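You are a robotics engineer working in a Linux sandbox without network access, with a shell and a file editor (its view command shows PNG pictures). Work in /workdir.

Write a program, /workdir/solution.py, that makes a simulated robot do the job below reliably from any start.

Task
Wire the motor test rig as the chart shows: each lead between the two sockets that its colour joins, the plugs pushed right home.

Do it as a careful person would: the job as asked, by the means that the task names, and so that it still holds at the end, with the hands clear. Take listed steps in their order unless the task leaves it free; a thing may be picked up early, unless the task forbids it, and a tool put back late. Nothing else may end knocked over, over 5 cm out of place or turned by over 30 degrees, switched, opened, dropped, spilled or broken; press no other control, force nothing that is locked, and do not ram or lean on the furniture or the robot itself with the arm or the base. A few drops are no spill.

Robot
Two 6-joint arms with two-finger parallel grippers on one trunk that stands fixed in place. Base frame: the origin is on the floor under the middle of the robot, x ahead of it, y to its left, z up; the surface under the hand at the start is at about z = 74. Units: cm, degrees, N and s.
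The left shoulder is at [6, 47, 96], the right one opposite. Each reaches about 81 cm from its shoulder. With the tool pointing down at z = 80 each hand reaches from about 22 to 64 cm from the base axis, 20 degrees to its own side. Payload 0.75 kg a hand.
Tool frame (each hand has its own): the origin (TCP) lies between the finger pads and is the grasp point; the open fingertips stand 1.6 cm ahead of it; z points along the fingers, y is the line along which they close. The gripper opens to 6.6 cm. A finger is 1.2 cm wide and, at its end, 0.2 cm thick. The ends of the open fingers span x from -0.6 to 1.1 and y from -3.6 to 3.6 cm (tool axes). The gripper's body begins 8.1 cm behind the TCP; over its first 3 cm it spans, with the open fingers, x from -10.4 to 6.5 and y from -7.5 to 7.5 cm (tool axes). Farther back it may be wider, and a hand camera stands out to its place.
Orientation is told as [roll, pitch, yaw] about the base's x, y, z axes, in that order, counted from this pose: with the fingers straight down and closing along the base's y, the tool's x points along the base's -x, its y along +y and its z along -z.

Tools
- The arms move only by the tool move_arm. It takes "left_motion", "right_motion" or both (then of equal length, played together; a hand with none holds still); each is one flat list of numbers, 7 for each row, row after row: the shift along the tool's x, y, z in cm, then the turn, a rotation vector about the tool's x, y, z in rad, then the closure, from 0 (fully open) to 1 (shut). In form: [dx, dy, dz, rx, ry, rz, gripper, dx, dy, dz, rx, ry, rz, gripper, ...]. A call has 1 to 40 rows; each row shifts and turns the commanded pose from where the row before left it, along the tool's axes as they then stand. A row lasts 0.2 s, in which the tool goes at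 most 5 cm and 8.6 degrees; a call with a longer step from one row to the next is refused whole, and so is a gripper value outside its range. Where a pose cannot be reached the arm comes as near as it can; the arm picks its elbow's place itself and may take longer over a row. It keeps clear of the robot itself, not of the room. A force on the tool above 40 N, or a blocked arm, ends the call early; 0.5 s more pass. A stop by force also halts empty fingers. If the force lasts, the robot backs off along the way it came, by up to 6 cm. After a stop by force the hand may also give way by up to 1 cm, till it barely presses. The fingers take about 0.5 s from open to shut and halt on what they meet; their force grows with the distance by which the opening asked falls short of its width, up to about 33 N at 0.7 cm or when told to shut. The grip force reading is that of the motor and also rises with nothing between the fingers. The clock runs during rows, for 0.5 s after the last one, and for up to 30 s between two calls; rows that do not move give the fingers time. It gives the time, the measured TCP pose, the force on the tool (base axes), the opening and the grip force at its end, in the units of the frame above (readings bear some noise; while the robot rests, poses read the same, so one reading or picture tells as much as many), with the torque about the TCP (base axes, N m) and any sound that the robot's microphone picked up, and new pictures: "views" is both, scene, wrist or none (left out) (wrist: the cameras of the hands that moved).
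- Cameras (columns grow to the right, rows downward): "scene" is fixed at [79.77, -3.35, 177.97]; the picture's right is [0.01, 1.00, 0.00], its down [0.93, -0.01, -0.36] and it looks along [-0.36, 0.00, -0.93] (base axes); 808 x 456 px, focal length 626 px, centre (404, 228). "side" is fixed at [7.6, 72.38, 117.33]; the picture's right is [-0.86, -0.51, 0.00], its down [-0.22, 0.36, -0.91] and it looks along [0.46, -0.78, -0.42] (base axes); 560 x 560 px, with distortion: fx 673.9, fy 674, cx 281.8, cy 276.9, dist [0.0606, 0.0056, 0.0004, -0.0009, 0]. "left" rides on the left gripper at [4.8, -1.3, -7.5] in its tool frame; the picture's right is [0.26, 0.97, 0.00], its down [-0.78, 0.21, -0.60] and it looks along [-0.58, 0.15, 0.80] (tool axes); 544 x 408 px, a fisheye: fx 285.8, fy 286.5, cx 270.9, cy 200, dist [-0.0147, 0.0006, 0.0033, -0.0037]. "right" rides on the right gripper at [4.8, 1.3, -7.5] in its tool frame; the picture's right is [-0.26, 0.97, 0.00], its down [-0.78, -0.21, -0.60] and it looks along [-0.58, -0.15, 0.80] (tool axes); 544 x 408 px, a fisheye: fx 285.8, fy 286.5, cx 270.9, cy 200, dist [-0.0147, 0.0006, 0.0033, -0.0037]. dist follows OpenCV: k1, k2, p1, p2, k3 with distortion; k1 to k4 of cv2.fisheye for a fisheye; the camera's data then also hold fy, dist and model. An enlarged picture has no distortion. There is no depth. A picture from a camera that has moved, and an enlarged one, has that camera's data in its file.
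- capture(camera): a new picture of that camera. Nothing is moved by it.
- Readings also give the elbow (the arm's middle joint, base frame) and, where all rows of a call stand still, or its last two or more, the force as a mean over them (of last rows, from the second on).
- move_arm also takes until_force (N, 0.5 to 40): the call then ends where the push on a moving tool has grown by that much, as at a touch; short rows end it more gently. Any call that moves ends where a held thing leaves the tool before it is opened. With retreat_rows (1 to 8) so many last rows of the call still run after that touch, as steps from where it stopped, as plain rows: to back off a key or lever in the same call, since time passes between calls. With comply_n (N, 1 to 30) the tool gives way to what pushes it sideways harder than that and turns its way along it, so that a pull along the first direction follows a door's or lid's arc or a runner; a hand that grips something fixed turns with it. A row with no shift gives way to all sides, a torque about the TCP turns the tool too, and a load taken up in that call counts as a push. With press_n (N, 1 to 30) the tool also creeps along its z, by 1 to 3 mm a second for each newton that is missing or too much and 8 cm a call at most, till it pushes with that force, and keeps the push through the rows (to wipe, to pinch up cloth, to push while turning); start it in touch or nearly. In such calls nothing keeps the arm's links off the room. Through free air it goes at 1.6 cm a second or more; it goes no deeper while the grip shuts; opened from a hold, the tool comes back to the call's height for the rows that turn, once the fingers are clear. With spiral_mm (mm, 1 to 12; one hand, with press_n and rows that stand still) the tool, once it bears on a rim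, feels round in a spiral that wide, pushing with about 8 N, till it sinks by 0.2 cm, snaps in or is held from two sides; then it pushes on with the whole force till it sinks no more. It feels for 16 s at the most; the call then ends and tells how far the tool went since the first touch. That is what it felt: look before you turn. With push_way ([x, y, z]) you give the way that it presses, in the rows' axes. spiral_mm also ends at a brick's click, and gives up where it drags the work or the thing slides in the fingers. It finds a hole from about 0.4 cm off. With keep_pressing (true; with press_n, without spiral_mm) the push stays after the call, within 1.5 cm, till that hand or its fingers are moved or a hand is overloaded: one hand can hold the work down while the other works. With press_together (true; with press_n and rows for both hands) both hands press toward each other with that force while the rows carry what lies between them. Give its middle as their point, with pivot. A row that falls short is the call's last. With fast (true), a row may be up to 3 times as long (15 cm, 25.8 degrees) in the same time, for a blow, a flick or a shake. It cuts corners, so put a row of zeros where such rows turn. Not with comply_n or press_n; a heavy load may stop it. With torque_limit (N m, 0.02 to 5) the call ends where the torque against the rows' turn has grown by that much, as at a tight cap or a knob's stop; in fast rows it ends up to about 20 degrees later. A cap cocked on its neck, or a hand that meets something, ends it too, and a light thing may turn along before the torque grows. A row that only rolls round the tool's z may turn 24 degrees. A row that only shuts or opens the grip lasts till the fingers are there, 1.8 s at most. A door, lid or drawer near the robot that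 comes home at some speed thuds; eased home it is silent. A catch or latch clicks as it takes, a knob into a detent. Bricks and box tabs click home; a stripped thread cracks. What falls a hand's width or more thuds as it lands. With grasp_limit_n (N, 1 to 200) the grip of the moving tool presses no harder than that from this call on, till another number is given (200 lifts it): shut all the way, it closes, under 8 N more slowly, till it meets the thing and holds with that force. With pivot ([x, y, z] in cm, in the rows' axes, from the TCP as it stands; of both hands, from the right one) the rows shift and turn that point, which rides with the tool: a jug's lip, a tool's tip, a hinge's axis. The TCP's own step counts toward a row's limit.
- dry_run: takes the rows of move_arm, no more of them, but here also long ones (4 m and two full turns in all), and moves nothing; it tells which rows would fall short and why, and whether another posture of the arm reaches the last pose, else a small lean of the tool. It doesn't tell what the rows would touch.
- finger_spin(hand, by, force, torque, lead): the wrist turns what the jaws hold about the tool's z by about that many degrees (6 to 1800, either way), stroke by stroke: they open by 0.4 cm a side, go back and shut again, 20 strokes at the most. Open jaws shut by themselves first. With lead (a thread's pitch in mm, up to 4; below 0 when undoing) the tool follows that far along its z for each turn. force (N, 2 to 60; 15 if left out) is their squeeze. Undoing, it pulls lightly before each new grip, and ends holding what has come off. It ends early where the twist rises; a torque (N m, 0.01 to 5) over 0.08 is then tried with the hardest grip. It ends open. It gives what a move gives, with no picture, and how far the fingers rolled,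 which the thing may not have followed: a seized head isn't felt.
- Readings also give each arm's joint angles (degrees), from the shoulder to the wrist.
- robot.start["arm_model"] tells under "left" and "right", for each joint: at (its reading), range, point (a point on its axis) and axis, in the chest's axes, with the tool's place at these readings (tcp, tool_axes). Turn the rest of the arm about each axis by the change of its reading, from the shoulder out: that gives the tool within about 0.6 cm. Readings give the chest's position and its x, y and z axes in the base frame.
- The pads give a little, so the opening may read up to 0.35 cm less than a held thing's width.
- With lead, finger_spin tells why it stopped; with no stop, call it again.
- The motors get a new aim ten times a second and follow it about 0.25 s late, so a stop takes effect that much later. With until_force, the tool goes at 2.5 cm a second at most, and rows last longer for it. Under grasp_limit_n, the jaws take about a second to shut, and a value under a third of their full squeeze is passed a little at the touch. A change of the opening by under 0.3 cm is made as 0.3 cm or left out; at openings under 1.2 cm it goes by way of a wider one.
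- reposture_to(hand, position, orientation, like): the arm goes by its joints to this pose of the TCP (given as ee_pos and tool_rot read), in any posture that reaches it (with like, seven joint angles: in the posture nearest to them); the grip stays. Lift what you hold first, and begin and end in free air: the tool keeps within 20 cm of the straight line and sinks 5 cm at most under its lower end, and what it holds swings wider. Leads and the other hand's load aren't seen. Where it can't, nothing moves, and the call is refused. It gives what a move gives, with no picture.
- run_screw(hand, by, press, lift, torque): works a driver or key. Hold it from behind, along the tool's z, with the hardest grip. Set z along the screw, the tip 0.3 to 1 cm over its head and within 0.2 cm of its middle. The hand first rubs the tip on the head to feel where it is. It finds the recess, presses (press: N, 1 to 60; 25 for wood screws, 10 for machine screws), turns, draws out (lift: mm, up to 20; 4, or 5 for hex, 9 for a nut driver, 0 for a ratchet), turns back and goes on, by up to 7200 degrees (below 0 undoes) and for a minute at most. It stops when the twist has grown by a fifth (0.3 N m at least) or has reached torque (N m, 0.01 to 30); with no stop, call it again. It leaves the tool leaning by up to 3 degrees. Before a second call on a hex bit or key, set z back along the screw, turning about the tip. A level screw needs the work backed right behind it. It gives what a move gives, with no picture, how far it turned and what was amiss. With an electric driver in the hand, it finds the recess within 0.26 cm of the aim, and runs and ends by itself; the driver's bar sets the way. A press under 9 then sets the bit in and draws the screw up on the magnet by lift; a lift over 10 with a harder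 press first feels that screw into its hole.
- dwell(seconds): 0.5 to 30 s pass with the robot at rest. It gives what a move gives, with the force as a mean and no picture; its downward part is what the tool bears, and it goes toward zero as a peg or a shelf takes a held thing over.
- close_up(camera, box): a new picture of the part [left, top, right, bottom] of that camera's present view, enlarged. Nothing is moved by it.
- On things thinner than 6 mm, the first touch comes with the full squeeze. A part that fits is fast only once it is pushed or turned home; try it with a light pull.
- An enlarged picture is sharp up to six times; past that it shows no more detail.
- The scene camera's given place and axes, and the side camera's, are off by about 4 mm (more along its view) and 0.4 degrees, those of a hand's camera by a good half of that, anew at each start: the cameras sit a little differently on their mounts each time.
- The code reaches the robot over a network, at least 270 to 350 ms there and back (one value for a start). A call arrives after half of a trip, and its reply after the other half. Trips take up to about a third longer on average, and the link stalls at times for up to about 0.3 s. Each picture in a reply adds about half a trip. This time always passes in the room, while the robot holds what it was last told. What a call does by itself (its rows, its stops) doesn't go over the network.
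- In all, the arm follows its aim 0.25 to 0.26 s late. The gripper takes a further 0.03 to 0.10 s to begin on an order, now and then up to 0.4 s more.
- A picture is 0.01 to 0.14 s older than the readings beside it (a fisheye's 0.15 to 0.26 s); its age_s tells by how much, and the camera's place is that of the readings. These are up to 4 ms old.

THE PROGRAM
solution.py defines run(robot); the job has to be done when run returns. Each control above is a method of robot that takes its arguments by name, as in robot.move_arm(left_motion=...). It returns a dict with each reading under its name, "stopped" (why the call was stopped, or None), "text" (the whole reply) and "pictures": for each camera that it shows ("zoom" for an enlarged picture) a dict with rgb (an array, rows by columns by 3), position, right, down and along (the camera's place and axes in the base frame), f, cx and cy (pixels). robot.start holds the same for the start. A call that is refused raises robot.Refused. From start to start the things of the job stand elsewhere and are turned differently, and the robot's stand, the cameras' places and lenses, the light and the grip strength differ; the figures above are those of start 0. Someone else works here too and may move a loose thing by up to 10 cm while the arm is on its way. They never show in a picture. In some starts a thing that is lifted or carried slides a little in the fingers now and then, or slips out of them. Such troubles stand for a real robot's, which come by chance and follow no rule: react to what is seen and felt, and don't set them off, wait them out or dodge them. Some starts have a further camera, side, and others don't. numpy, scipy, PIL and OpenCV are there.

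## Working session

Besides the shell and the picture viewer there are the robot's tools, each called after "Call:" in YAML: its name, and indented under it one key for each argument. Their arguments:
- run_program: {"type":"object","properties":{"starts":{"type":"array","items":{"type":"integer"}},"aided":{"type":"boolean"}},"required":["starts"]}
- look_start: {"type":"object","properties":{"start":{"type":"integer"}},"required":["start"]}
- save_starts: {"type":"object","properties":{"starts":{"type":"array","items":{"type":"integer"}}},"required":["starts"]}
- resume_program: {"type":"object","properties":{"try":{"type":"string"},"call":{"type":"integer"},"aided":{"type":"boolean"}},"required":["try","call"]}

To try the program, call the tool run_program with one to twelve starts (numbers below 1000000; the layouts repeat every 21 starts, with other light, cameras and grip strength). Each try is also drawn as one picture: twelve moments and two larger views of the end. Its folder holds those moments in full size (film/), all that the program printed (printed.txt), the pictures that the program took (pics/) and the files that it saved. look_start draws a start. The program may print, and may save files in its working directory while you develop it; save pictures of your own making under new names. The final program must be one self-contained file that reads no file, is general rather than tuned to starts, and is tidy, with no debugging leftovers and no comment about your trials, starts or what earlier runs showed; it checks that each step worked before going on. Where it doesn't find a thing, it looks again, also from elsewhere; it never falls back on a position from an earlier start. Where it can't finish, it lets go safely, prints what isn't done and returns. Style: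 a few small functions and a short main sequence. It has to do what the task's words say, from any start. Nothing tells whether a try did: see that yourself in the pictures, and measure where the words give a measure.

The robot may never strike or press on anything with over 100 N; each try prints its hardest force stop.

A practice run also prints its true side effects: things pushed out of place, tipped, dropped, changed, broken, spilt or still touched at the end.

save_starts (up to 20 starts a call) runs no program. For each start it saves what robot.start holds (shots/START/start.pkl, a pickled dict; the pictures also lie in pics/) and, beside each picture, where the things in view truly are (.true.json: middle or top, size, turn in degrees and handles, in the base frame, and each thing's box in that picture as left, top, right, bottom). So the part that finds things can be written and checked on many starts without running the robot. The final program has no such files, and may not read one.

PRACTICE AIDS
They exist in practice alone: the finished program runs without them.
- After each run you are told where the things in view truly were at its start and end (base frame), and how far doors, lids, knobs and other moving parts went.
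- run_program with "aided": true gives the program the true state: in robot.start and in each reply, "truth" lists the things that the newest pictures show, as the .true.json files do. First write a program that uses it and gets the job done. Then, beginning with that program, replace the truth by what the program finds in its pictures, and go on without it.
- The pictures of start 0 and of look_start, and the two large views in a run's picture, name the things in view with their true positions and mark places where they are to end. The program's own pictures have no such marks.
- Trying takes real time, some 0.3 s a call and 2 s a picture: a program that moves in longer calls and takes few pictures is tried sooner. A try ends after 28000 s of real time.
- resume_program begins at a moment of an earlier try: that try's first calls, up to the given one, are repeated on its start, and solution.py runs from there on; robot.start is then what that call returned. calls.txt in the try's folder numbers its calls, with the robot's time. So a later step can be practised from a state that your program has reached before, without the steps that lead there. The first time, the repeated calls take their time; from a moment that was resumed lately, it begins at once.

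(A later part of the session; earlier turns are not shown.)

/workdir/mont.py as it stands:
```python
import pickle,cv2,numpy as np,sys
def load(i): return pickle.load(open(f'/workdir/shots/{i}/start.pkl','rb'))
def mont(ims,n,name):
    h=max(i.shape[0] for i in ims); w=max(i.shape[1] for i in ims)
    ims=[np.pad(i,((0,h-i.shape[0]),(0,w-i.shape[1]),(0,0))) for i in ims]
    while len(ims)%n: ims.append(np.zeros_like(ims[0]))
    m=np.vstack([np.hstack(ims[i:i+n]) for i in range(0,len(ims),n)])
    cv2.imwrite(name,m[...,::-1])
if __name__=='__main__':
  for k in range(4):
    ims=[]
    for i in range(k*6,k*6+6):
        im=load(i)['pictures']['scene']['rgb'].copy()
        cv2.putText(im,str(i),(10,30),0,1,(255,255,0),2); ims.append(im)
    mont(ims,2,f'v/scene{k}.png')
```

```bash
cd /workdir && cat src/e_plan.py src/f_job.py; cat /tmp/e3.py
```

```text
# ---------------------------------------------------------------- choosing poses

PINCH = np.array([.3, 0, 1.2])  # where a plug's axis passes between the fingers
AJAR = 2.3  # the opening with which the fingers go round a plug
ROOMY = .45  # a pose of this merit is good enough
TETHER = 31  # how far a plug is taken from its lead's other plug


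def hold(tilt=50, flip=0, roll=0):
    """A held plug's pose in the tool's frame; by default, the hold in which it is plugged in."""
    return pose(rot("ZXY", [roll, flip, -tilt]).T, PINCH) @ pose(p=-GRIPPED)


TILTS = (80, 65, 95, 50, 110, 125, 140)
PLAIN_HOLDS = [hold(tilt) for tilt in TILTS]  # those from which the hand can turn about the plug to the default
HOLDS = [hold(tilt, flip, roll) for roll in (0, -20, 20) for flip in (0, 180) for tilt in TILTS]
HAND = np.vstack([np.linspace(a, b, int(norm(b - a)) + 2) for part in (*jaws(AJAR), *PALM)
                  for a, b in itertools.combinations(np.array(part, float), 2)])


def backed(tool, by):
    return tool @ pose(p=(0, 0, -by))


def merit(rig, arm, tool):
    """The room that the hand has at a pose, in cm, unless the joints' ease there is less."""
    ease = min(arm.ease(T) for T in (tool, backed(tool, 5), raised(tool, HIGH))) / 10
    if ease <= 0:
        return ease
    points, share = apply(tool, HAND), np.clip((1.6 - HAND[:, 2]) / 6, 0, 1)
    for room in (1.5, 1, .7, .5, .3, .1):
        if (points[:, 2] > rig.ground(points, room * (.3 + .7 * share), SURROUNDINGS.items()) + room * share - .45 * (1 - share)).all():
            return min(room, ease) + ease / 100
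    return 0


def best_seat(rig, arm, name, held):
    """The merit of the best way to seat a held plug in a socket, and the plug's pose there."""
    seats = [pose(leaning(heading, 0), rig.socket(name)) for heading in range(-110, 111, 10)]
    return max(((merit(rig, arm, seat @ inv(held)), seat) for seat in seats), key=first)


def best_take(rig, arms, plugs, holds):
    """The merit of the best way to take one of these lying plugs, and its arm, plug and hold."""
    return max(((merit(rig, arm, plug @ inv(held)), arm, plug, held)
                for arm, plug, held in itertools.product(arms, plugs, holds)), key=first)


def spots(rig, scene, colour, plug):
    """Bare places on the table for a lying plug, as its poses there, the handiest first.

    A spot is handy if it is near, and if the cord comes to it without a sharp turn or a pull."""
    clutter = np.max([scene.shows(other) > .5 for other in COLOURS if other != colour], 0) | ~scene.seen | scene.on_rig
    room = cv2.distanceTransform(np.uint8(~clutter), cv2.DIST_L2, 3)[::3 * SCALE, ::3 * SCALE] / SCALE
    places = scene.points[::3 * SCALE, ::3 * SCALE][room > 1.5]
    places, room = places[places[:, 0] > 26], room[room > 1.5][places[:, 0] > 26]
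    anchors = [rig.socket(name) for name in rig.plugged if rig.plugged[name] == colour]
    source, found = anchors[0] if anchors else apply(plug, (0, 0, -15)), []
    for place, space in zip(places, room):
        way = (source - place)[:2]
        for heading in range(-180, 180, 15):
            turn = abs((np.degrees(np.arctan2(way[1], way[0])) - heading + 180) % 360 - 180)
            if not anchors or norm(way) + turn / 20 < TETHER:
                cost = norm(place - plug[:3, 3]) / 20 + turn / 45 + max(4 - space, 0) / 2 + abs(20 - norm(way)) / 6
                found.append((cost, place, heading))
    return (lying(place, heading) for _, place, heading in sorted(found, key=first))


def next_move(rig, scene, colour, name, plugs):
    """The arm, the plug and the hold to take it with, the spot to set it down at (or None),
    and whether that arm then plugs it in."""
    seats = {arm: best_seat(rig, arm, name, hold())[0] for arm in rig.arms}
    users = [arm for arm in rig.arms if seats[arm] >= min(max(seats.values()), 2 * ROOMY)]
    room, arm, plug, held = best_take(rig, users, plugs, [hold()])
    if room > ROOMY:
        return arm, plug, held, None, True
    for arms, holds in ((users, PLAIN_HOLDS), (rig.arms, HOLDS)):
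        room, arm, plug, _ = best_take(rig, arms, plugs, holds)
        plugs_in = holds is PLAIN_HOLDS
        if room <= ROOMY * plugs_in:
            continue
        holds = [held for held in holds if merit(rig, arm, plug @ inv(held)) > min(room, .7) - .1]
        for spot in spots(rig, scene, colour, plug):
            if merit(rig, arm, spot @ inv(hold())) > 1 if plugs_in else all(
                    best_take(rig, users, [spot @ pose(rot("X", turn))], PLAIN_HOLDS[:3])[0] > 1 for turn in (0, -40, 40)):
                room, _, _, held = best_take(rig, [arm], [spot], holds)
                if room > ROOMY:
                    return arm, plug, held, spot, plugs_in
    raise Setback("no hand can get at the plug")


# ---------------------------------------------------------------- the job

LYING, IN_HAND = np.array([20, 2, 10, .03, .4, .4]), np.array([2, 5, 1.5, .25, .1, .6])  # spreads for fit_plug


def overlook(rig):
    """Parks both hands and maps the table with their cameras."""
    views = []
    for arm in rig.arms:
        arm.park()
    for arm in rig.arms:
        views += [arm.look(box) for box in HALVES]
        x, y = grid(1, (28, 60, -45, 45))
        table = np.dstack([x, y, 0 * x + TABLE])
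        arm.table_colour = np.median(np.vstack([
            view.sample(view.rgb, table)[view.sample(np.float32(~hidden(view, .3) & ~rig.covers(view)[0]), table) > .99]
            for view in views[-2:]]), 0)
    return Map(rig, views, (21, 68, rig.T[1, 3] - 45, rig.T[1, 3] + 55))


def read_chart(rig):
    for across, arm in itertools.product((0, -9, 9), rig.arms):
        wiring = wiring_in(arm.look_at(apply(rig.T, (24, across, 7)), -20 * arm.sign, 62, 38, (100, 0, 444, 240)), rig)
        arm.park()
        if wiring:
            return wiring
    raise Setback("the chart couldn't be read")


def find_near(rig, arm, colour, plug, within):
    """The pose of a lying plug that is expected under the hand."""
    view, (x, y) = arm.look(NEAR), plug[:2, 3]
    found = [T for _, T in Map(rig, [view], (x - 8, x + 8, y - 8, y + 8)).plugs(colour)
             if norm(apply(T, GRIPPED) - apply(plug, GRIPPED)) < within and T[:3, 2] @ plug[:3, 2] > .7 - within / 4]
    share, T = max((fit_plug(view, colour, T, LYING) for T in found[:2] or [plug]), key=first)
    dbg("near", len(found), share, T[:3, 3], (inv(plug) @ T)[:3, 3], np.degrees(rotvec(inv(plug) @ T)))
    if share < .4:
        raise Setback("the plug isn't where it seemed to be")
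    return lying(apply(T, GRIPPED), heading_of(T))


def find_held(arm, colour, held):
    """The pose of the plug in the hand."""
    share, T = fit_plug(arm.look(HELD), colour, arm.tool @ held, IN_HAND)
    change = inv(arm.tool @ hold()) @ T
    dbg("held", share, arm.width, change[:3, 3], np.degrees(rotvec(change)))
    if share < .55 or arm.width < .9:
        raise Setback("the plug slipped")
    return inv(arm.tool) @ T


def pinch(arm, plug, held):
    """Closes the fingers, which are on both sides of a lying plug, with their tips down on what it lies on."""
    arm.settle(shifted(plug @ inv(held), .5 * UP), .2, PINCH)
    arm.press_down()
    arm.open_to(0, 4)
    arm.relax()
    dbg("grip", arm.width, (inv(plug) @ arm.tool @ held)[:3, 3])
    if not .9 < arm.width < 1.25:
        raise Setback("the fingers didn't close on the plug alone")


def pick(rig, arm, colour, plug, held):
    arm.open_to(4)
    arm.travel(backed(plug @ inv(held), 5), 2)
    plug = find_near(rig, arm, colour, plug, 3)
    if merit(rig, arm, plug @ inv(held)) <= 0:
        raise Setback("the plug lies awkwardly")
    arm.open_to(AJAR + .5)
    arm.settle(shifted(plug @ inv(held), 1.5 * UP), .3, PINCH)
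    plug = find_near(rig, arm, colour, plug, 1)
    arm.open_to(AJAR)
    pinch(arm, plug, held)


def set_down(arm, held, spot):
    """Lowers the held plug onto a spot; gives the pose in which it lies."""
    arm.travel(shifted(spot @ inv(held), 3 * UP))
    arm.settle(shifted(spot @ inv(held), UP), .5, PINCH)
    arm.press_down()
    arm.relax()
    return lying((*apply(arm.tool, PINCH)[:2], spot[2, 3]), heading_of(arm.tool @ held))


def turn_grip(arm, plug):
    """Turns the hand about a plug that has been set down, into the default hold, with the lightest of grips."""
    arm.squeeze(3)
    arm.head_for(shifted(plug @ inv(hold()), .3 * UP))
    arm.press_down()
    dbg("turned", arm.width, (inv(plug) @ arm.tool @ hold())[:3, 3], np.degrees(rotvec(inv(plug) @ arm.tool @ hold())), _truth(plug[:3, 3] - 2 * UP))
    arm.regrip()
    dbg("regrip", arm.width, _truth(plug[:3, 3] - 2 * UP))
    arm.relax()


def let_go(arm):
    arm.open_to(AJAR + .2, 2)
    arm.go(arm.line(backed(arm.aim, 5), 1))


def give_up(rig, scene, arm, colour):
    """Frees the hand after a setback; a plug that it still holds is set down on the table."""
    try:
        if arm.grip == 1 and arm.width > .8 and arm.tool[2, 3] > DECK + 1:
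            for spot in spots(rig, scene, colour, arm.tool @ hold()):
                if merit(rig, arm, spot @ inv(hold())) > 1:
                    set_down(arm, hold(), spot)
                    break
        let_go(arm)
    except Setback:
        arm.open_to(AJAR + .2, 2)


def hover(arm, held, home, point, within):
    """Brings the held plug, upright as at home, to just over a point; pressed down, it will stray outward to it."""
    inward = unit((arm.shoulder - point) * (1, 1, 0))
    tool = pose(home[:3, :3], point + .12 * inward) @ pose(p=-TIP) @ inv(held)
    arm.head_for(shifted(tool, 1.5 * UP), 1)
    arm.settle(shifted(tool, .3 * UP), within, apply(held, TIP))


def push_home(arm, tip, mouth):
    """Pushes a plug ever harder into its socket; tells whether it snapped in.

    A tilted plug jams. Wiggled in a light grip, it rights itself."""
    for attempt in range(4):
        if attempt:
            arm.bear(8 * UP)
            arm.squeeze(5)
            for angle in (0, 180, 90, 270, 45, 225):
                arm.bear(rot("Z", angle + 45 * attempt) @ (8, 0, 8))
                dbg("  wig", apply(arm.tool, tip) - mouth, arm.force, _truth(mouth))
            arm.bear(8 * UP)
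            arm.squeeze()
        for step, force in enumerate((14, 21, 26, 29, 31, 31)):
            if (mouth - apply(arm.tool, tip))[2] < .4:
                return False
            snapped = "snap" in arm.bear(rot("Z", 135 * step) @ (5 * (step > 2), 0, force))["text"]
            dbg("  bear", force, apply(arm.tool, tip) - mouth, arm.force, snapped, _truth(mouth))
            if snapped:
                return True
    return False


def seat(rig, arm, colour, name):
    """Pushes the held plug home in a socket. Set down beside it first, the tip shows how far off it is."""
    arm.nudge(5 * UP)
    held = find_held(arm, colour, hold())
    home = best_seat(rig, arm, name, held)[1]
    aside = max((.7 * rot("Z", angle)[:, 0] for angle in range(0, 360, 60)),
                key=lambda shift: merit(rig, arm, shifted(home, shift + UP) @ inv(held)))
    arm.travel(shifted(home @ inv(held), 8 * UP), 2)
    for attempt in range(3):
        held = find_held(arm, colour, held)
        room = merit(rig, arm, home @ inv(held))
        dbg("seat", name, room, np.degrees(np.arctan2(-home[1, 0], -home[0, 0])))
        if room <= 0:
            raise Setback("the plug sits askew")
        hover(arm, held, home, home[:3, 3] + aside, .25)
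        arm.press_down()
        held = find_held(arm, colour, held)
        shown, way = way_to_socket(rig, arm.view, name, arm.tool @ held)
        mouth = apply(arm.tool @ held, TIP) + way
        dbg("way", shown, home[:3, :3].T @ way, home[:3, :3].T @ (mouth - rig.socket(name)), _truth(mouth))
        arm.relax()
        arm.nudge(2 * UP)
        if shown > .3:
            hover(arm, held, home, mouth, .1)
            arm.press_down(6, spiral_mm=3)
            dbg("spiral", apply(arm.tool @ held, TIP) - mouth, arm.force, _truth(mouth))
            snapped = push_home(arm, apply(held, TIP), mouth)
            arm.relax()
            if snapped:
                rig.plugged[name] = colour
                let_go(arm)
                dbg("DONE", name, _truth(mouth))
                arm.look(NEAR)
                return
            arm.nudge(3 * UP)
    raise Setback("the plug didn't snap in")


def plug_in(rig, colour, name):
    plugs = None
    for attempt in range(6):
        arm = None
        try:
            if not plugs:
                scene = overlook(rig)
                found = scene.plugs(colour)
                dbg("plugs", colour, *[f"{s:.2f}{_pl(T)}" for s, T in found[:3]])
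                plugs = [T for _, T in found][:2 - list(rig.plugged.values()).count(colour)]
                if not plugs:
                    raise Setback("no plug is in sight")
            arm, plug, held, spot, plugs_in = next_move(rig, scene, colour, name, plugs)
            dbg("MOVE", name, arm.side, _pl(plug), Rotation.from_matrix(held[:3, :3].T).as_euler("ZXY", True), _pl(spot), plugs_in)
            for other in rig.arms:
                if other is not arm:
                    other.park()
            pick(rig, arm, colour, plug, held)
            if spot is not None:
                plug = set_down(arm, held, spot)
                if plugs_in:
                    turn_grip(arm, plug)
            if plugs_in:
                return seat(rig, arm, colour, name)
            let_go(arm)
            plugs = [find_near(rig, arm, colour, plug, 4)]
        except Setback as setback:
            dbg("SETBACK", setback)
            plugs = None
            if arm:
                give_up(rig, scene, arm, colour)
    dbg("GAVE UP", name)


def run(robot):
    arms = [Arm(robot, side) for side in ("left", "right")]
    rig = survey(robot, arms)
    overlook(rig)
    dbg(read_chart(rig))
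    for colour, name in _ORDER:
        plug_in(rig, colour, name)
    overlook(rig)


def run(robot):
    arms = [Arm(robot, side) for side in ("left", "right")]
    rig = survey(robot, arms)
    for colour, name in _ORDER[:2] + _ORDER[4:6]:
        plug_in(rig, colour, name)
    overlook(rig)
```

```bash
cd /workdir && cat sm.py seg.sh snaps.py trk.py nthere.py pics.py st.py resume.py; ls runs; ls runs/* | head -40
```

```text
import sys,re
short={"the plug lies awkwardly":'awk',"the plug isn't where":'notthere',"the fingers didn't":'nogrip',"the plug slipped":'slip',"the plug didn't snap":'nosnap',"no hand":'nohand',"the arm fell":'short',"no plug":'noplug'}
for run in sys.argv[1:]:
    print(run); line=''; 
    for l in open(f'runs/{run}/notes.txt'):
        w=l.replace('[',' ').replace(']',' ').split()
        if len(w)<2: continue
        k=w[1]
        if k=='MOVE': line+=f" {w[0]}{w[4][0].upper()}"+('d' if w[-2]=='None' else 't' if w[-1]=='True' else 'l')
        elif k=='landed': line+='.' if w[2]=='False' else ('v' if float(w[5])>.2 else 'x')
        elif k=='way': line+='?' if float(w[2])<.3 else '.'
        elif k=='spiral': line+='v' if float(w[4])<-.5 else 'x'
        elif k=='STOP': line+='#'
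        elif k=='bear': line+='-' if 'True' not in l else '!'
        elif k=='wig': line+='' if line[-1]=='W' else 'W'
        elif k=='sweep': line+='S'
        elif k=='SETBACK':
            t=l.split('SETBACK ')[1].strip(); line+=f"<{w[0]} "+next((v for a,v in short.items() if t.startswith(a)),re.sub(r'stopped in row \d+ \(\w+ hand\): ','',t)[:22])+'>'
        elif k in('DONE','GAVE'): print('  ',w[0],'ok ' if k=='DONE' else 'NO ',' '.join(w[2:4] if k=='DONE' else w[3:5]).ljust(11),line); line=''
        elif k=='Traceback' or 'Error' in l: print(l[:150].strip())
    if line: print('  ...',line)
# seg.sh RUN fromcall tocall [grep -v pattern]
awk -v a=$2 -v b=$3 '{n=substr($1,2)+0} /^\[/ && n>=a && n<=b' runs/$1/notes.txt | cut -c1-150 | grep -v -E "${4:-zzzz}"
import re,sys,glob,pickle,numpy as np
for run in sys.argv[1:]:
    L=pickle.load(open(f'{run}/log.pkl','rb')); out=''; 
    for l in open(f'{run}/notes.txt'):
        w=l.replace('[',' ').replace(']',' ').split()
        if len(w)<3: continue
        if w[1]=='seat': name=' '.join(w[2:4])
        if w[1]=='spiral':
            i=int(w[0]); r=L[i][2]; side='left' if 'left_motion' in L[i][1] else 'right'
            out=f"{run[5:]:12s}{i:4d} {name:11s} g{r[side+'_grip_force']:.0f} {w[-2][-3:]}/{w[-1][1:]}"
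        if w[1]=='bear' and out:
            out+=f" {float(w[8]):.0f}:{w[-2][-3:]}/{w[-1][1:]}"
            if w[9]=='True': print(out+' !'); out=''
        if w[1] in('wig','SETBACK') and out: print(out); out=''
from st import *
L=load('runs/'+sys.argv[1]); col=sys.argv[2]
for i in range(int(sys.argv[3]),int(sys.argv[4])+1):
    n,k,r=L[i]
    if n!='move_arm': print(i,n); continue
    side='left' if 'left_motion' in k else 'right'
    rig=state(L,i); arm=rig.arms[side=='right']
    t=truth(L,i,col)
    print(i,m.apply(arm.tool,m.PINCH),'w%.2f'%arm.width,np.round(arm.force),'P' if 'press_n' in k else ' ',*[f"{x['centre']}/{x.get('yaw',x.get('turn'))}/{x['tilt']}" for x in t])
from st import *
import re
ims=[]
for run in sys.argv[2:]:
  L=load('runs/'+run); prev=''
  for l in open(f'runs/{run}/notes.txt'):
    if re.search(sys.argv[1],l):
        i=int(l[1:l.index(']')]); k=max(j for j in range(i+1) if L[j][0]=='close_up')
        im=cv2.imread(L[k][2]['pictures']['zoom']['file'])[...,::-1]; im=cv2.resize(im,(272,233),interpolation=cv2.INTER_AREA)
        cv2.putText(im,f'{run[9:]}:{k} '+' '.join(prev.split()[2:4]),(3,15),0,.5,(255,0,255),2); ims.append(im)
    prev=l
print(len(ims)); mont(ims[:36],6,'v/m.png')
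import sys,os,cv2
from replay import load
from mont import mont
run=sys.argv[1]; L=load('runs/'+run); n=int(sys.argv[2]); ims=[]; sc=float(os.environ.get('S',1))
for a in sys.argv[3:]:
    lo,_,hi=a.partition('-')
    for i in range(int(lo),int(hi or lo)+1):
        if i<len(L) and L[i][2]['pictures']:
            im=cv2.imread(list(L[i][2]['pictures'].values())[0]['file'])[...,::-1].copy(); im=cv2.resize(im,None,fx=sc,fy=sc,interpolation=cv2.INTER_AREA)
            cv2.putText(im,str(i),(5,15),0,.5,(255,0,255),1); ims.append(im)
mont(ims,n,'v/m.png')
from replay import *
from mont import mont
m=lib()
class Dummy: start={}
def state(L,i):
    r,A=pickle.loads(L[i][2]['_state']); arms=[m.Arm.__new__(m.Arm) for a in A]
    j=max(k for k in range(i+1) if 'left_ee_pos' in L[k][2])
    for arm,a in zip(arms,A): arm.__dict__.update(a); arm.take_in(L[j][2])
    rig=m.Rig(r['T'],arms); rig.__dict__.update(r); return rig
def view(L,i):
    rig=state(L,i); arm=rig.arms[L[i][1]['camera']=='right']
    class R:
        def close_up(s,**k): return fill(L[i][2])
    arm.robot=R(); return rig,arm,arm.look((0,0,1,1))
def draw(v,Ts,col=((255,255,255),(0,255,255))):
    im=v.rgb.copy()
    for T,c in zip(Ts,col):
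        p,n=m.outline(v,T,[m.BODY,m.PIN,m.TAIL])
        for q in v.pixels(m.apply(T,p)): cv2.circle(im,tuple(np.int32(q*8)),4,c,-1,shift=3)
    return im
def truth(L,i,col): return [t for t in L[i][2].get('truth',[]) if t['name']==col+' plug']
# usage: resume.py RUN CALL 'python statements using rig, arms'
import sys,os
from replay import *
run,call,code=sys.argv[1],int(sys.argv[2]),sys.argv[3]
L=pickle.load(open(f'runs/{run}/log.pkl','rb'))
open('/tmp/res.py','w').write(f"\n\ndef run(robot):\n    rig = _restore(robot, {L[call][2]['_state']!r})\n    arms = rig.arms\n"+''.join('    '+l+'\n' for l in code.split('\n')))
os.system('sh build.sh /tmp/res.py')
003_start0
004_start0
005_start0
006_start1
006_start10
006_start12
006_start3
007_start0
008_start0
008_start29
008_start3
008_start9
009_start0
010_start15
010_start16
010_start18
010_start19
010_start20
010_start3
010_start5
010_start9
011_start0
011_start19
011_start3
011_start9
012_start0
012_start19
012_start9
013_start0
013_start19
013_start9
014_start9
015_start9
016_start9
017_start9
018_start9
019_start9
020_start9
021_start0
021_start19
021_start3
021_start9
022_start0
022_start9
023_start0
023_start19
024_start0
024_start19
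024_start3
024_start9
025_start0
025_start11
025_start14
025_start19
025_start3
025_start4
025_start7
025_start9
runs/003_start0:
calls.txt
film
film.png
log.pkl
pics
printed.txt
solution.py

runs/004_start0:
calls.txt
film
film.png
log.pkl
pics
printed.txt
solution.py

runs/005_start0:
calls.txt
film
film.png
log.pkl
pics
printed.txt
solution.py

runs/006_start1:
calls.txt
film
film.png
log.pkl
pics
printed.txt
solution.py

runs/006_start10:
calls.txt
film
film.png
```

View /workdir/start0/pics/000_scene.png

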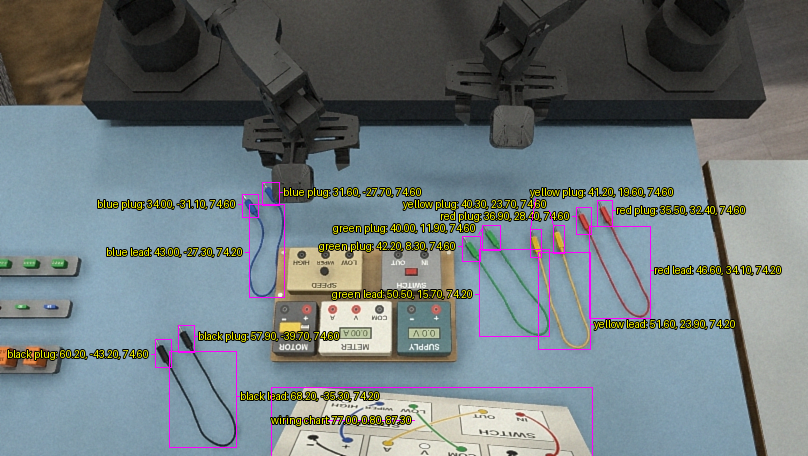

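View /workdir/start0/pics/000_side.png

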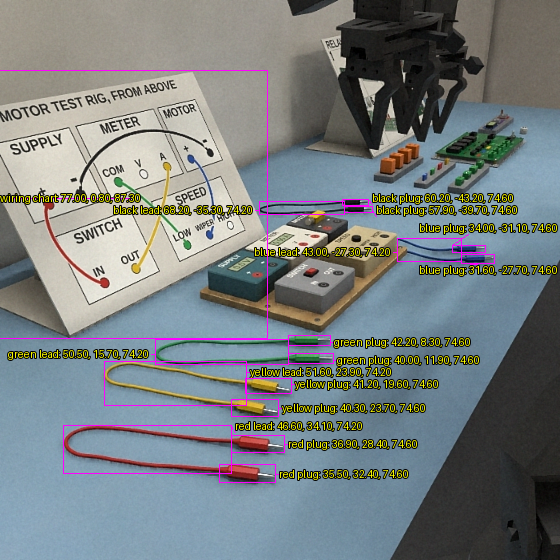

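```bash
cd /workdir && python3 sm.py 025_start{0,14,19,4,7,9,11,3}; python3 snaps.py runs/025_* runs/024_*
```

```text
025_start0
   67 ok  SWITCH OUT   28Ld.v---!
   137 ok  METER A      73Ll 90Rt.v----!
   185 ok  MOTOR +      143Rt.v--!
   237 ok  SPEED WIPER  191Rt.v----!
025_start14
   74 ok  SWITCH OUT   28Lt.v---!
   132 ok  METER A      80Ll 99Rd.v--!
   174 ok  MOTOR +      138Rd.v-!
   221 ok  SPEED WIPER  180Rt.v--!
025_start19
   75 ok  SWITCH OUT   28Lt.v-!
   149 ok  METER A      81Ll 103Rt.v-!
   189 ok  MOTOR +      155Rd.v--!
   238 ok  SPEED WIPER  195Rt.v--!
025_start4
   71 ok  SWITCH OUT   28Lt.v--!
   174 NO  METER A      77Ll 94Rt<104 nogrip> 111Rt<120 nogrip> 127Rt<137 nogrip> 144Rt<153 nogrip> 160Rt<172 nogrip>
   213 ok  MOTOR +      179Rd.v-!
   278 ok  SPEED WIPER  219Rt.v------W--!
025_start7
   281 NO  SWITCH OUT   28Lt.v------W------W------W------#<124 the held thing left th> 131Lt#<161 the force on the tool > 173Lt?.x#<247 the force on the tool > 259Ld<261 notthere> 268Ld<270 notthere> 277Ld<279 notthere>
   355 ok  METER A      286Ll 307Rt.v--!
   397 ok  MOTOR +      361Rd.v-!
   452 ok  SPEED WIPER  403Rt.v---!
025_start9
   75 ok  SWITCH OUT   28Lt.v--!
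   149 ok  METER A      81Ll 100Rt.v--!
   201 ok  MOTOR +      155Rt.v---!
   256 NO  SPEED WIPER  207Rl<209 awk> 216Rl<218 awk> 225Rl<227 awk> 234Rl<236 awk> 243Rl<245 awk> 252Rl<254 awk>
025_start11
   70 ok  SWITCH OUT   28Lt.v--!
   262 NO  METER A      76Ll 93Rt<103 nogrip> 110Rt.v------W------W------W------<207 slip># 214Rt<224 nogrip> 231Rt<240 nogrip> 247Rt<260 nogrip>
   312 ok  MOTOR +      267Rt.v-!
   367 NO  SPEED WIPER  318Rl<320 awk> 327Rl<329 awk> 336Rl<338 awk> 345Rl<347 awk> 354Rl<356 awk> 363Rl<365 awk>
025_start3
   65 ok  SWITCH OUT   28Ld.v--!
   280 NO  METER A      71Ll 87Rt<114 slip> 126Rt.v------#W------W------W------<220 slip> 227Rt<237 nogrip> 244Rl<260 nogrip> 267Rl<278 nogrip>
   444 NO  MOTOR +      285Rt<309 the plug sits askew> 320Rd.v------W------W------W------<406 slip># 413Rd<415 notthere> 422Rd<424 notthere> 431Rd<433 notthere> 440Rd<442 notthere>
   504 NO  SPEED WIPER  449Rd<451 notthere> 458Rd<460 notthere> 467Rd<472 notthere> 479Rd<481 notthere> 488Rd<493 notthere> 500Rd<502 notthere>
025_start0    60 SWITCH OUT  g33 9.9/3 10:9.9/3 20:9.8/3 21:9.7/2 26:9.2/1 !
025_start0   128 METER A     g31 9.7/3 14:9.7/3 20:9.7/3 23:9.7/3 28:9.6/3 26:9.3/2 !
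025_start0   179 MOTOR +     g33 9.8/0 10:9.8/1 16:9.7/1 22:9.3/2 !
025_start0   228 SPEED WIPER g33 9.9/3 10:9.9/3 20:9.9/3 21:9.8/3 26:9.7/3 27:9.2/1 !
025_start11   64 SWITCH OUT  g30 9.8/2 11:9.8/2 18:9.7/2 19:9.2/0 !
025_start11  149 METER A     g30 0.1/5 13:0.1/5 16:0.0/5 23:9.9/4 27:9.9/4 27:9.9/4 29:9.8/3
025_start11  306 MOTOR +     g30 9.8/1 9:9.8/1 14:9.3/1 !
025_start14   66 SWITCH OUT  g32 9.8/2 12:9.8/2 18:9.7/2 23:9.6/2 24:9.2/0 !
025_start14  126 METER A     g32 9.8/2 9:9.8/2 17:9.7/2 20:9.3/2 !
025_start14  169 MOTOR +     g32 9.8/1 11:9.8/1 13:9.3/1 !
025_start14  215 SPEED WIPER g32 9.9/2 11:9.8/2 17:9.7/2 19:9.3/1 !
025_start19   69 SWITCH OUT  g33 9.7/2 14:9.7/2 15:9.3/2 !
025_start19  144 METER A     g33 9.7/1 12:9.7/1 11:9.3/1 !
025_start19  183 MOTOR +     g33 9.8/1 9:9.8/1 16:9.7/1 22:9.3/1 !
025_start19  232 SPEED WIPER g32 9.7/3 13:9.7/3 21:9.7/2 18:9.3/2 !
025_start3    58 SWITCH OUT  g24 9.8/1 10:9.8/1 15:9.6/1 22:9.3/2 !
025_start3   162 METER A     g21 9.9/3 8:9.9/4 21:9.8/3 24:9.8/3 27:9.8/3 28:9.7/3 30:9.7/3
025_start3   348 MOTOR +     g24 0.1/6 11:0.1/6 19:0.1/6 24:0.1/6 24:0.0/5 30:9.9/4 30:9.7/3
025_start4    65 SWITCH OUT  g26 9.8/1 9:9.8/1 14:9.5/2 24:9.3/2 !
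025_start4   208 MOTOR +     g26 9.8/1 12:9.7/1 15:9.3/2 !
025_start4   255 SPEED WIPER g26 0.0/6 17:0.0/6 21:0.0/6 30:0.0/6 30:0.0/6 29:9.9/5 30:9.9/4
025_start7    67 SWITCH OUT  g30 9.7/4 11:9.7/3 18:9.7/3 20:9.7/3 22:9.7/3 30:9.7/3 30:9.7/3
025_start7   238 SWITCH OUT  g30 9.3/2
025_start7   348 METER A     g28 9.9/2 10:9.8/2 18:9.7/2 20:9.3/2 !
025_start7   392 MOTOR +     g30 9.8/1 9:9.8/1 14:9.3/1 !
025_start7   445 SPEED WIPER g30 9.9/3 12:9.9/3 18:9.8/3 24:9.8/3 22:9.3/1 !
025_start9    68 SWITCH OUT  g30 9.9/4 12:9.9/4 15:9.8/3 21:9.3/1 !
025_start9   142 METER A     g30 9.7/2 15:9.7/2 19:9.6/2 21:9.3/2 !
025_start9   194 MOTOR +     g30 9.8/2 11:9.8/2 18:9.8/2 21:9.6/2 25:9.3/3 !
024_start0    57 SWITCH OUT  g33 9.7/1 9:9.7/0 11:9.3/1 !
024_start0   158 METER A     g33 9.3/69
024_start0   221 METER A     g32 9.7/3 10:9.7/3 16:9.7/3 24:9.7/3 24:9.3/2 !
024_start0   271 MOTOR +     g33 0.0/3 7:9.9/3 18:9.9/3 21:9.8/3 25:9.8/3 28:9.7/3 30:9.7/3 12:9.7/3 20:9.7/3 27:9.6/3 25:9.3/2 !
024_start0   326 SPEED WIPER g32 0.3/7 11:0.3/7 18:0.2/7 17:9.7/2 22:9.2/0 !
024_start19   69 SWITCH OUT  g33 9.9/2 10:9.8/2 15:9.7/2 20:9.2/1 !
024_start19  149 METER A     g33 0.7/19
024_start19  210 METER A     g33 0.1/5 10:0.1/5 18:0.0/5 22:0.0/5 26:9.9/5 30:9.9/4 31:9.9/4 14:9.9/4 18:9.9/4 27:9.9/4 28:9.9/4 31:9.9/4 32:9.9/4 32:9.9/4
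024_start19  309 MOTOR +     g33 9.7/2 8:9.7/2 17:9.7/2 22:9.6/2 23:9.3/2 !
024_start19  395 SPEED WIPER g33 9.3/70
024_start19  436 SPEED WIPER g33 9.8/1 10:9.8/1 15:9.7/1 19:9.3/1 !
024_start3    56 SWITCH OUT  g24 9.8/1 9:9.8/1 16:9.7/2 16:9.3/2 !
024_start3   130 METER A     g23 9.0/30 8:9.0/30 17:9.0/30 22:8.9/30 24:8.9/30 26:8.9/30 30:8.9/30 16:8.9/30 19:8.9/29 26:8.9/29 29:8.9/29 31:8.9/29 33:8.9/29 30:8.9/29
024_start3   197 METER A     g24 0.3/10 11:0.3/10 19:0.3/10 25:0.3/10 29:0.3/10 28:0.3/10 30:0.3/10 14:0.3/10 18:0.3/10 27:0.3/10 27:0.3/10 32:0.3/10 32:0.2/9 28:9.8/3
024_start3   308 MOTOR +     g24 9.7/1 9:9.7/1 15:9.6/1 22:9.3/1 !
024_start3   362 SPEED WIPER g24 9.9/3 6:9.9/3 16:9.8/3 21:9.7/2 26:9.7/2 28:9.6/3 26:9.3/2 !
024_start9    67 SWITCH OUT  g30 9.8/1 9:9.8/1 12:9.2/1 !
024_start9   136 METER A     g30 0.7/17
024_start9   179 METER A     g30 9.7/1 8:9.7/1 16:9.6/1 19:9.3/1 !
024_start9   259 MOTOR +     g30 9.9/2 8:9.9/2 13:9.8/2 21:9.2/0 !
024_start9   307 SPEED WIPER g30 9.8/2 9:9.8/2 16:9.7/2 19:9.3/1 !
```

```bash
cd /workdir && sh seg.sh 025_start4 77 125; python3 trk.py 025_start4 yellow 94 106; python3 pics.py 025_start4 3 94-110
```

```text
[77] plugs yellow 1.21(55.8,14.2,74.5)@-90 0.64(59.4,-2.1,78.7)@135 0.62(56.4,8.0,74.5)@105
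[77] MOVE METER A left (55.8,14.2,74.5)@-90 [ -20.    0. -110.] (34.5,-0.5,74.5)@-15 False
[79] near 1 0.78 [55.7  13.81 74.52] [-0.03 -0.05 -0.36] [-2.42 -1.07 -0.64]
[81] settle 2 [0.04 0.04 0.17] [-0.01 -0.25 -0.38]
[82] near 1 0.73 [56.25 13.9  74.51] [-0.05  0.55  0.11] [-1.71 -1.72  2.88]
[84] settle 2 [ 0.02  0.12 -0.02] [-0.12 -0.17  0.28]
[87] grip 1.03 [ 0.33  0.03 -0.05]
[89] settle 1 [-0.   -0.09 -0.54] [-0.42 -0.3  -0.33]
[94] near 1 0.52 [34.89  0.09 74.57] [ 0.02  0.4  -0.32] [ 8.68  0.53 -1.77]
[94] MOVE METER A right (34.9,0.1,74.6)@-6 [ -0.   0. -95.] (36.4,-14.5,74.5)@105 True
[97] near 1 0.63 [34.15 -0.04 74.55] [-0.01 -0.21  0.72] [-23.42   0.75   3.98]
[98] settle 1 [0.11 0.18 0.15] [-0.06 -0.12  0.07]
[99] near 1 0.5 [34.29 -0.11 74.57] [ 0.02  0.01 -0.15] [ 1.36  0.96 -5.22]
[101] settle 2 [ 0.15 -0.    0.18] [ 0.12 -0.08  0.26]
[104] grip 0.81 [-0.3  -0.14  0.11]
[104] SETBACK the fingers didn't close on the plug alone
[111] plugs yellow 1.21(34.1,-0.4,74.5)@0 0.62(40.3,0.2,74.5)@-165 0.56(54.7,-4.4,75.5)@-165
[111] MOVE METER A right (34.1,-0.4,74.5)@0 [ -0.   0. -95.] (36.4,-17.5,74.5)@105 True
[113] near 1 0.47 [34.34 -0.65 74.55] [ 0.   -0.22 -0.19] [-17.27  -0.27  -1.29]
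[115] settle 2 [0.18 0.07 0.16] [-0.04  0.1  -0.  ]
[116] near 1 0.63 [34.44 -0.65 74.54] [-0.02  0.03 -0.1 ] [ -7.5   -1.68 -13.02]
[117] settle 1 [0.05 0.16 0.24] [ 0.48 -0.36 -0.38]
[120] grip 0.75 [-0.28  0.04 -0.04]
[120] SETBACK the fingers didn't close on the plug alone
94 close_up
95 [ 33.85  26.42 116.38] w6.54 [ 4. -5.  6.]   [44.6, -4.4, 79.3]/-108.0/1 [34.8, -0.6, 75.7]/38.0/52
96 [36.33  0.23 80.21] w4.00 [1. 2. 3.]   [44.6, -4.4, 79.3]/-108.0/1 [34.8, -0.6, 75.7]/38.0/52
97 close_up
98 [35.44 -1.01 75.9 ] w2.81 [2. 2. 2.]   [44.6, -4.4, 79.3]/-108.0/1 [34.8, -0.6, 75.7]/41.0/53
99 close_up
100 [35.43 -1.06 74.85] w2.29 [-4. -6.  2.]   [44.6, -4.4, 79.3]/-108.0/1 [34.8, -0.6, 75.7]/44.0/54
101 [35.56 -0.85 74.87] w2.29 [-6. -9.  2.]   [44.6, -4.4, 79.3]/-108.0/1 [34.8, -0.6, 75.7]/44.0/53
102 [35.56 -0.87 74.26] w2.26 [-5. -8.  6.] P [44.6, -4.4, 79.3]/-108.0/0 [34.8, -0.6, 75.6]/46.0/54
103 [35.58 -0.84 74.26] w0.81 [-5. -7.  5.]   [44.6, -4.4, 79.3]/-108.0/0 [34.8, -0.6, 75.6]/47.0/55
104 [35.54 -0.93 74.24] w0.81 [-2. -2.  5.]   [44.6, -4.4, 79.3]/-108.0/0 [34.8, -0.7, 75.6]/47.0/55
105 [35.52 -1.03 74.26] w2.50 [-2. -2.  1.]   [44.6, -4.4, 79.3]/-108.0/0 [34.8, -0.7, 75.6]/48.0/54
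106 [35.18 -1.59 77.21] w2.50 [ 1.  1. -5.]   [44.6, -4.4, 79.3]/-108.0/0 [35.0, -1.1, 75.7]/54.0/52
```

View /workdir/v/m.png

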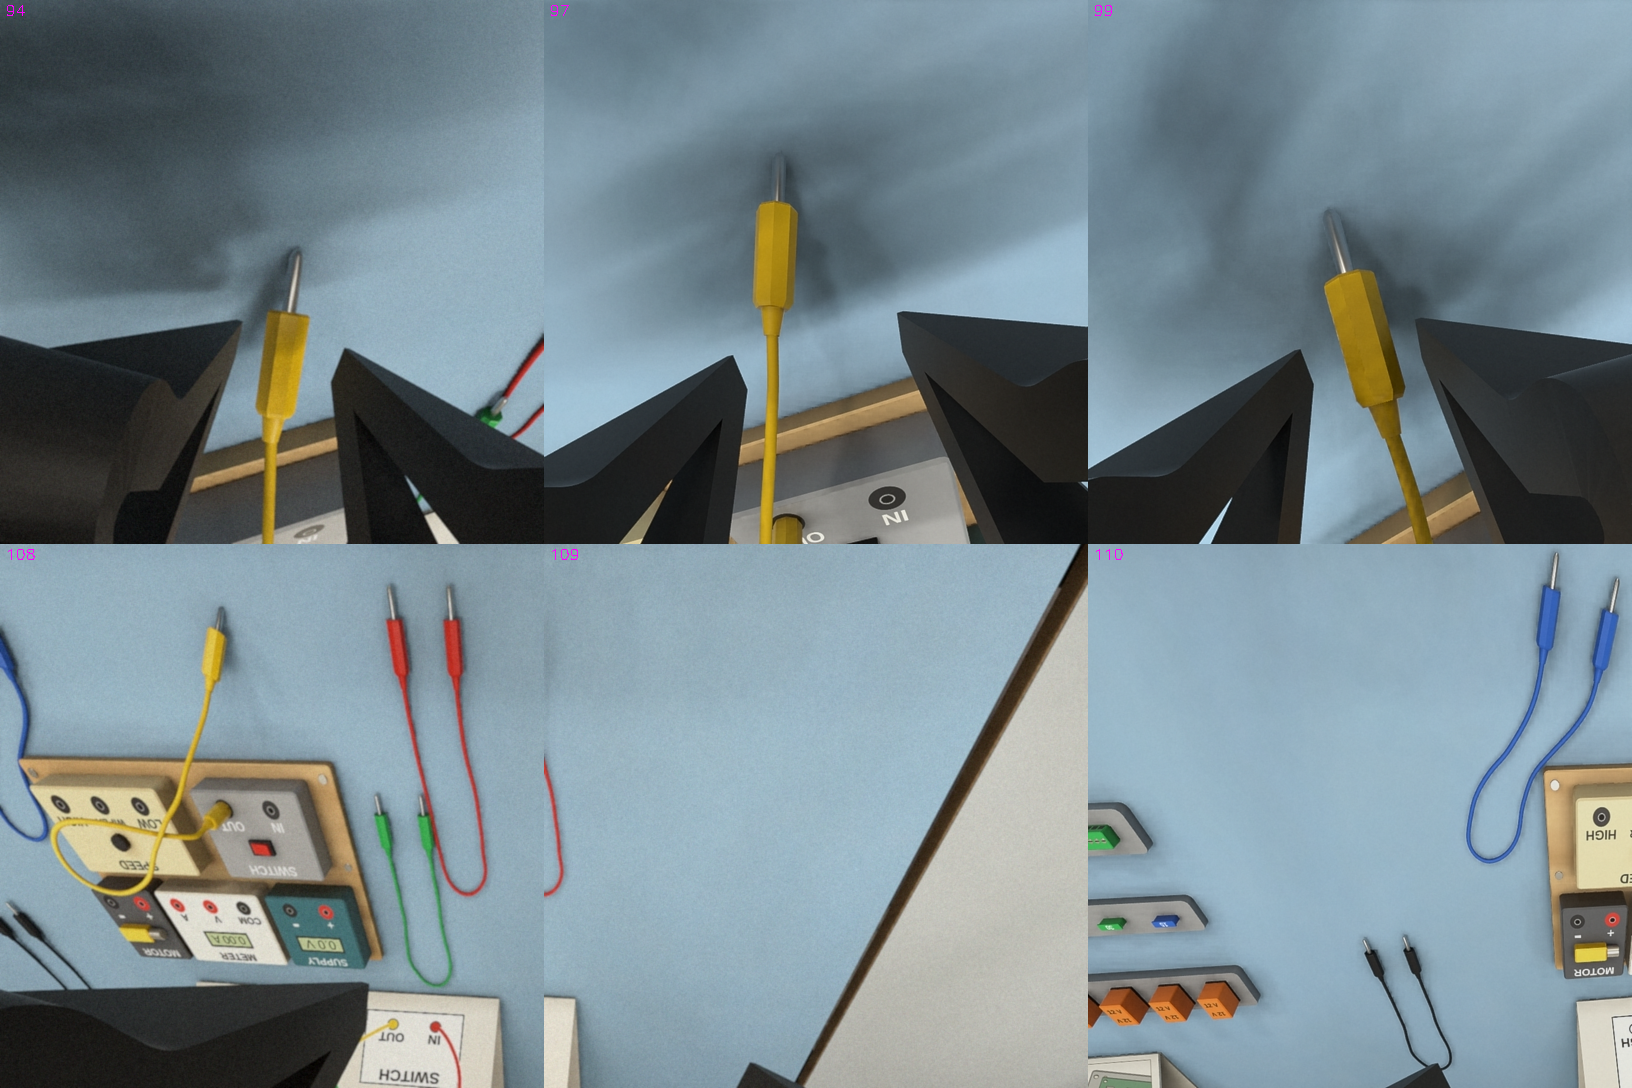

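```bash
cd /workdir && python3 sm.py 021_start{0,19,3,9}; sh seg.sh 025_start9 155 217 "bear|settle"; python3 trk.py 025_start9 blue 155 203 | grep -v close_up | awk 'NR%3==1' | cut -c1-130
```

```text
021_start0
   75 ok  SWITCH OUT   35Ld..v---!
   212 ok  METER A      81Ll 99Rt..x.x.x.x.v-----!
   257 ok  METER COM    218Ld..v--!
   370 ok  SPEED LOW    263Ll 280Rt..x.x.v------!
   436 ok  MOTOR +      377Rt..v---!
   649 ok  SPEED WIPER  443Rl 461Rt..x.x?x.x.v---<582 nosnap> 594Rt..v------!
   727 ok  MOTOR -      656Rt..x.v-----!
   764 NO  SUPPLY -    <734 nohand><740 nohand><746 nohand><752 nohand><758 nohand><764 nohand>
   816 ok  SUPPLY +     770Ld..v-----!
   1078 ok  SWITCH IN    823Lt<833 nogrip> 841Lt<859 notthere> 867Lt<888 notthere> 896Lt<915 notthere> 923Lt<942 notthere> 950Lt..x.x.x.v------------v----------!
021_start19
   89 ok  SWITCH OUT   35Lt..v----!
   547 ok  METER A      95Ll 113Rt..x.x.x.x.x.<209 nosnap> 221Rt<237 notthere> 244Rt..v---v---v---v---v---<381 nosnap> 393Rd..x.x.x.x.x.<503 nosnap># 510Rd..v----!
   782 NO  METER COM    553Lt..x.x.x.x.x.<672 nosnap> 684Ld..v----!#<729 the force on the tool ># 736Ll<753 notthere> 760Ld<762 notthere> 769Ld<771 notthere> 778Ld<780 notthere>
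   836 NO  SPEED LOW    787Ld<789 awk> 796Ld<798 notthere> 805Ld<807 notthere> 814Ld<816 awk> 823Ld<825 notthere> 832Ld<834 notthere>
   886 ok  MOTOR +      841Rd..v---!
   968 ok  SPEED WIPER  892Rt<908 notthere> 915Rd..v----------!
   1126 ok  MOTOR -      974Rd<988 slip> 999Rd..x.v------------x.x.v--!
   1165 NO  SUPPLY -     1132Rl<1142 nogrip><1149 nohand><1153 nohand><1157 nohand><1161 nohand><1165 nohand>
   1899 ok  SUPPLY +     1169Ld..x.x.x.x.x.<1279 nosnap> 1291Ld..x.x.x.x.x.<1411 nosnap> 1423Ld..x.x.x.x.x.<1543 nosnap> 1557Lt..x.x.x.x.x.<1693 nosnap> 1708Lt..x.x.x.x.x.<1845 nosnap># 1852Lt..v---!
   1958 ok  SWITCH IN    1905Lt#<1914 the held thing left th> 1921Ld..v--!
021_start3
   102 ok  SWITCH OUT   35Ld..x.x.v----!
   353 NO  METER A      108Ll 124Rt..x.x.x---v---x.<240 nosnap> 251Rt..v------!#<302 the force on the tool ># 309Rt<319 nogrip># 326Rt<335 nogrip> 342Rt<351 nogrip>
   413 NO  METER COM    358Ld<360 notthere> 367Ld<369 notthere> 376Ld<384 nogrip> 391Ld<393 notthere> 400Ld<402 notthere> 409Ld<411 notthere>
   484 ok  SPEED LOW    418Ld<420 notthere> 427Lt..v-----!
   558 ok  MOTOR +      490Rt<510 notthere> 518Rd..v----!
   720 NO  SPEED WIPER  565Rt<588 notthere> 596Rt<614 notthere> 622Rt<640 notthere> 648Rt<666 notthere> 674Rt<693 notthere> 701Rt<718 notthere>
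   772 ok  MOTOR -      726Rd..v---!
   862 ok  SUPPLY -     779Rt..x.x.v---!
   1038 NO  SUPPLY +     869Lt..v--!#<914 the force on the tool ># 921Lt<938 notthere> 945Lt<963 notthere> 970Lt<985 notthere> 992Lt<1010 notthere> 1017Lt<1036 notthere>
   1080 ok  SWITCH IN    1043Ld..v---!
021_start9
   264 NO  SWITCH OUT   35Lt#<47 the held thing left th> 54Lt..x.v--------#<132 the force on the tool > 139Lt<157 notthere> 164Ld..#<215 the force on the tool > 227Lt#<236 the held thing left th> 243Lt<262 notthere>
   489 ok  METER A      269Ll 291Rt..x.x.x.x.x.<404 nosnap># 412Rl 431Rt..v------!
   568 ok  METER COM    496Ll 514Rt..v---!
   855 ok  SPEED LOW    575Ll 595Rt..x.x.x.x.x.<695 nosnap> 708Rd..x.x.x.x.x.<804 nosnap> 816Rd..v----!
   917 ok  MOTOR +      862Rt..v--------!
   983 ok  SPEED WIPER  924Rt..v------!
   1188 NO  MOTOR -      990Rt..v---!#<1045 the force on the tool ># 1053Rd<1056 notthere> 1064Rt..x.v------------#<1153 the force on the tool > 1161Rl<1164 awk> 1172Rl<1175 awk> 1183Rl<1186 awk>
   1265 NO  SUPPLY -     1194Rl<1197 notthere> 1205Rl<1208 awk> 1216Rl<1219 awk> 1227Rl<1230 awk> 1238Rl#<1252 the force on the tool ># 1260Rt<1263 notthere>
   1462 ok  SUPPLY +     1271Lt..x.x.x.x.x.<1418 nosnap># 1425Ld..v--!
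   1597 NO  SWITCH IN    1468Lt<1484 notthere> 1491Ld..v---!#<1528 the force on the tool ># 1535Rt<1546 nogrip> 1553Rt<1559 notthere> 1566Rt<1577 nogrip> 1584Rt<1595 nogrip>#
[155] plugs blue 1.21(53.3,-36.7,74.5)@0 1.20(53.1,-32.6,74.5)@0 0.66(59.4,-37.4,74.5)@165
[155] MOVE MOTOR + right (53.3,-36.7,74.5)@0 [  -0.    0. -110.] (46.9,-34.7,74.5)@-45 True
[157] near 1 0.74 [ 53.39 -36.65  74.54] [-0.01  0.08 -0.11] [ 0.48 -0.34  0.15]
[160] near 1 0.72 [ 53.32 -36.65  74.56] [0.01 0.   0.07] [1.2  0.33 6.51]
[164] grip 1.04 [-0.25  0.13 -0.22]
[171] turned 1.13 [-0.14 -0.83 -0.48] [-1.86 -1.98  4.98] T[46.8, -36.8, 75.1]/103
[172] regrip 1.04 T[46.5, -36.9, 74.6]/91
[177] held 0.8 1.03 [ 0.21  0.04 -0.08] [ 0.52  0.96 -0.45]
[179] held 0.77 1.03 [ 0.45  0.06 -0.11] [ 0.26  4.07 -0.46]
[179] seat MOTOR + 0.46 60.0
[184] held 0.76 1.03 [ 0.43  0.04 -0.13] [ 0.37  2.07 -0.49]
[184] way 0.9 [0.69 0.82 0.  ] [ 0.11 -0.01  0.01] T[55.1, -24.0, 80.8]/3
[194] spiral [-0.12 -0.21 -1.07] [-4.1 -0.6  2.5] T[54.0, -24.3, 79.8]/2
[201] DONE MOTOR + T[54.0, -24.2, 79.3]/1
[207] plugs blue 1.18(53.6,-31.5,74.5)@15 0.48(66.9,-31.4,74.5)@135
[207] MOVE SPEED WIPER right (53.6,-31.5,74.5)@15 [160.   0. 100.] (44.2,-43.2,74.5)@60 False
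[209] near 1 0.71 [ 53.8  -31.36  74.54] [-0.01  0.1  -0.25] [ 7.98 -0.22 -0.81]
[209] SETBACK the plug lies awkwardly
[216] plugs blue 1.17(53.6,-31.5,74.5)@15 0.50(64.6,-29.5,74.5)@-45
[216] MOVE SPEED WIPER right (53.6,-31.5,74.5)@15 [160.   0. 100.] (44.2,-43.2,74.5)@60 False
156 [ 53.58 -35.94  80.52] w4.03 [ 2. -1.  4.]   [53.9, -32.9, 74.6]/-90.0/90 [53.9, -37.1, 74.6]/-90.0/90
161 [ 55.04 -36.61  75.15] w2.33 [-4. -1.  2.]   [53.9, -32.9, 74.6]/-90.0/90 [53.9, -37.1, 74.6]/-90.0/90
164 [ 55.13 -36.47  74.3 ] w1.04 [0. 0. 2.]   [53.9, -32.9, 74.6]/-90.0/90 [54.0, -36.9, 74.7]/-90.0/91
167 [ 47.96 -35.8   74.34] w1.03 [-4.  0. 10.] P [53.1, -33.5, 74.6]/-162.0/90 [47.0, -35.8, 74.7]/-135.0/91
170 [ 47.81 -36.7   74.47] w1.14 [-1.  1. 11.]   [53.1, -33.5, 74.6]/-162.0/90 [46.9, -36.8, 75.1]/-137.0/104
173 [ 47.63 -36.95  74.54] w1.04 [-8. -0.  2.]   [53.1, -33.5, 74.6]/-162.0/90 [46.6, -36.9, 74.7]/-137.0/91
176 [ 47.66 -36.9   78.73] w1.03 [11.  0. -5.]   [53.1, -33.5, 74.6]/-162.0/90 [46.6, -36.9, 78.9]/-137.0/91
181 [ 55.1  -23.46  82.19] w1.03 [-6. -1.  1.]   [54.2, -31.2, 74.9]/151.0/74 [54.5, -23.8, 81.8]/-30.0/4
185 [ 55.65 -23.63  81.21] w1.03 [-5. -2.  4.]   [54.2, -31.2, 74.9]/151.0/74 [55.1, -24.0, 80.8]/-31.0/3
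188 [ 54.62 -23.84  82.78] w1.03 [ 7.  1. -5.]   [54.2, -31.2, 74.9]/151.0/74 [54.1, -24.2, 82.4]/-31.0/5
191 [ 54.4  -23.63  81.54] w1.03 [-6. -1.  2.]   [54.2, -31.2, 74.9]/151.0/74 [53.8, -24.0, 81.2]/-31.0/6
194 [ 54.47 -23.98  80.11] w1.03 [-4. -1.  2.] P [54.2, -31.3, 74.9]/166.0/74 [54.0, -24.3, 79.8]/-32.0/2
197 [ 54.46 -23.96  79.97] w1.03 [-1.  2. 21.]   [54.2, -31.3, 74.9]/171.0/74 [53.9, -24.3, 79.6]/-32.0/2
200 [ 54.13 -24.1   79.12] w2.53 [ 0. -0.  1.]   [54.2, -31.3, 74.9]/168.0/74 [54.0, -24.2, 79.3]/-33.0/1
```

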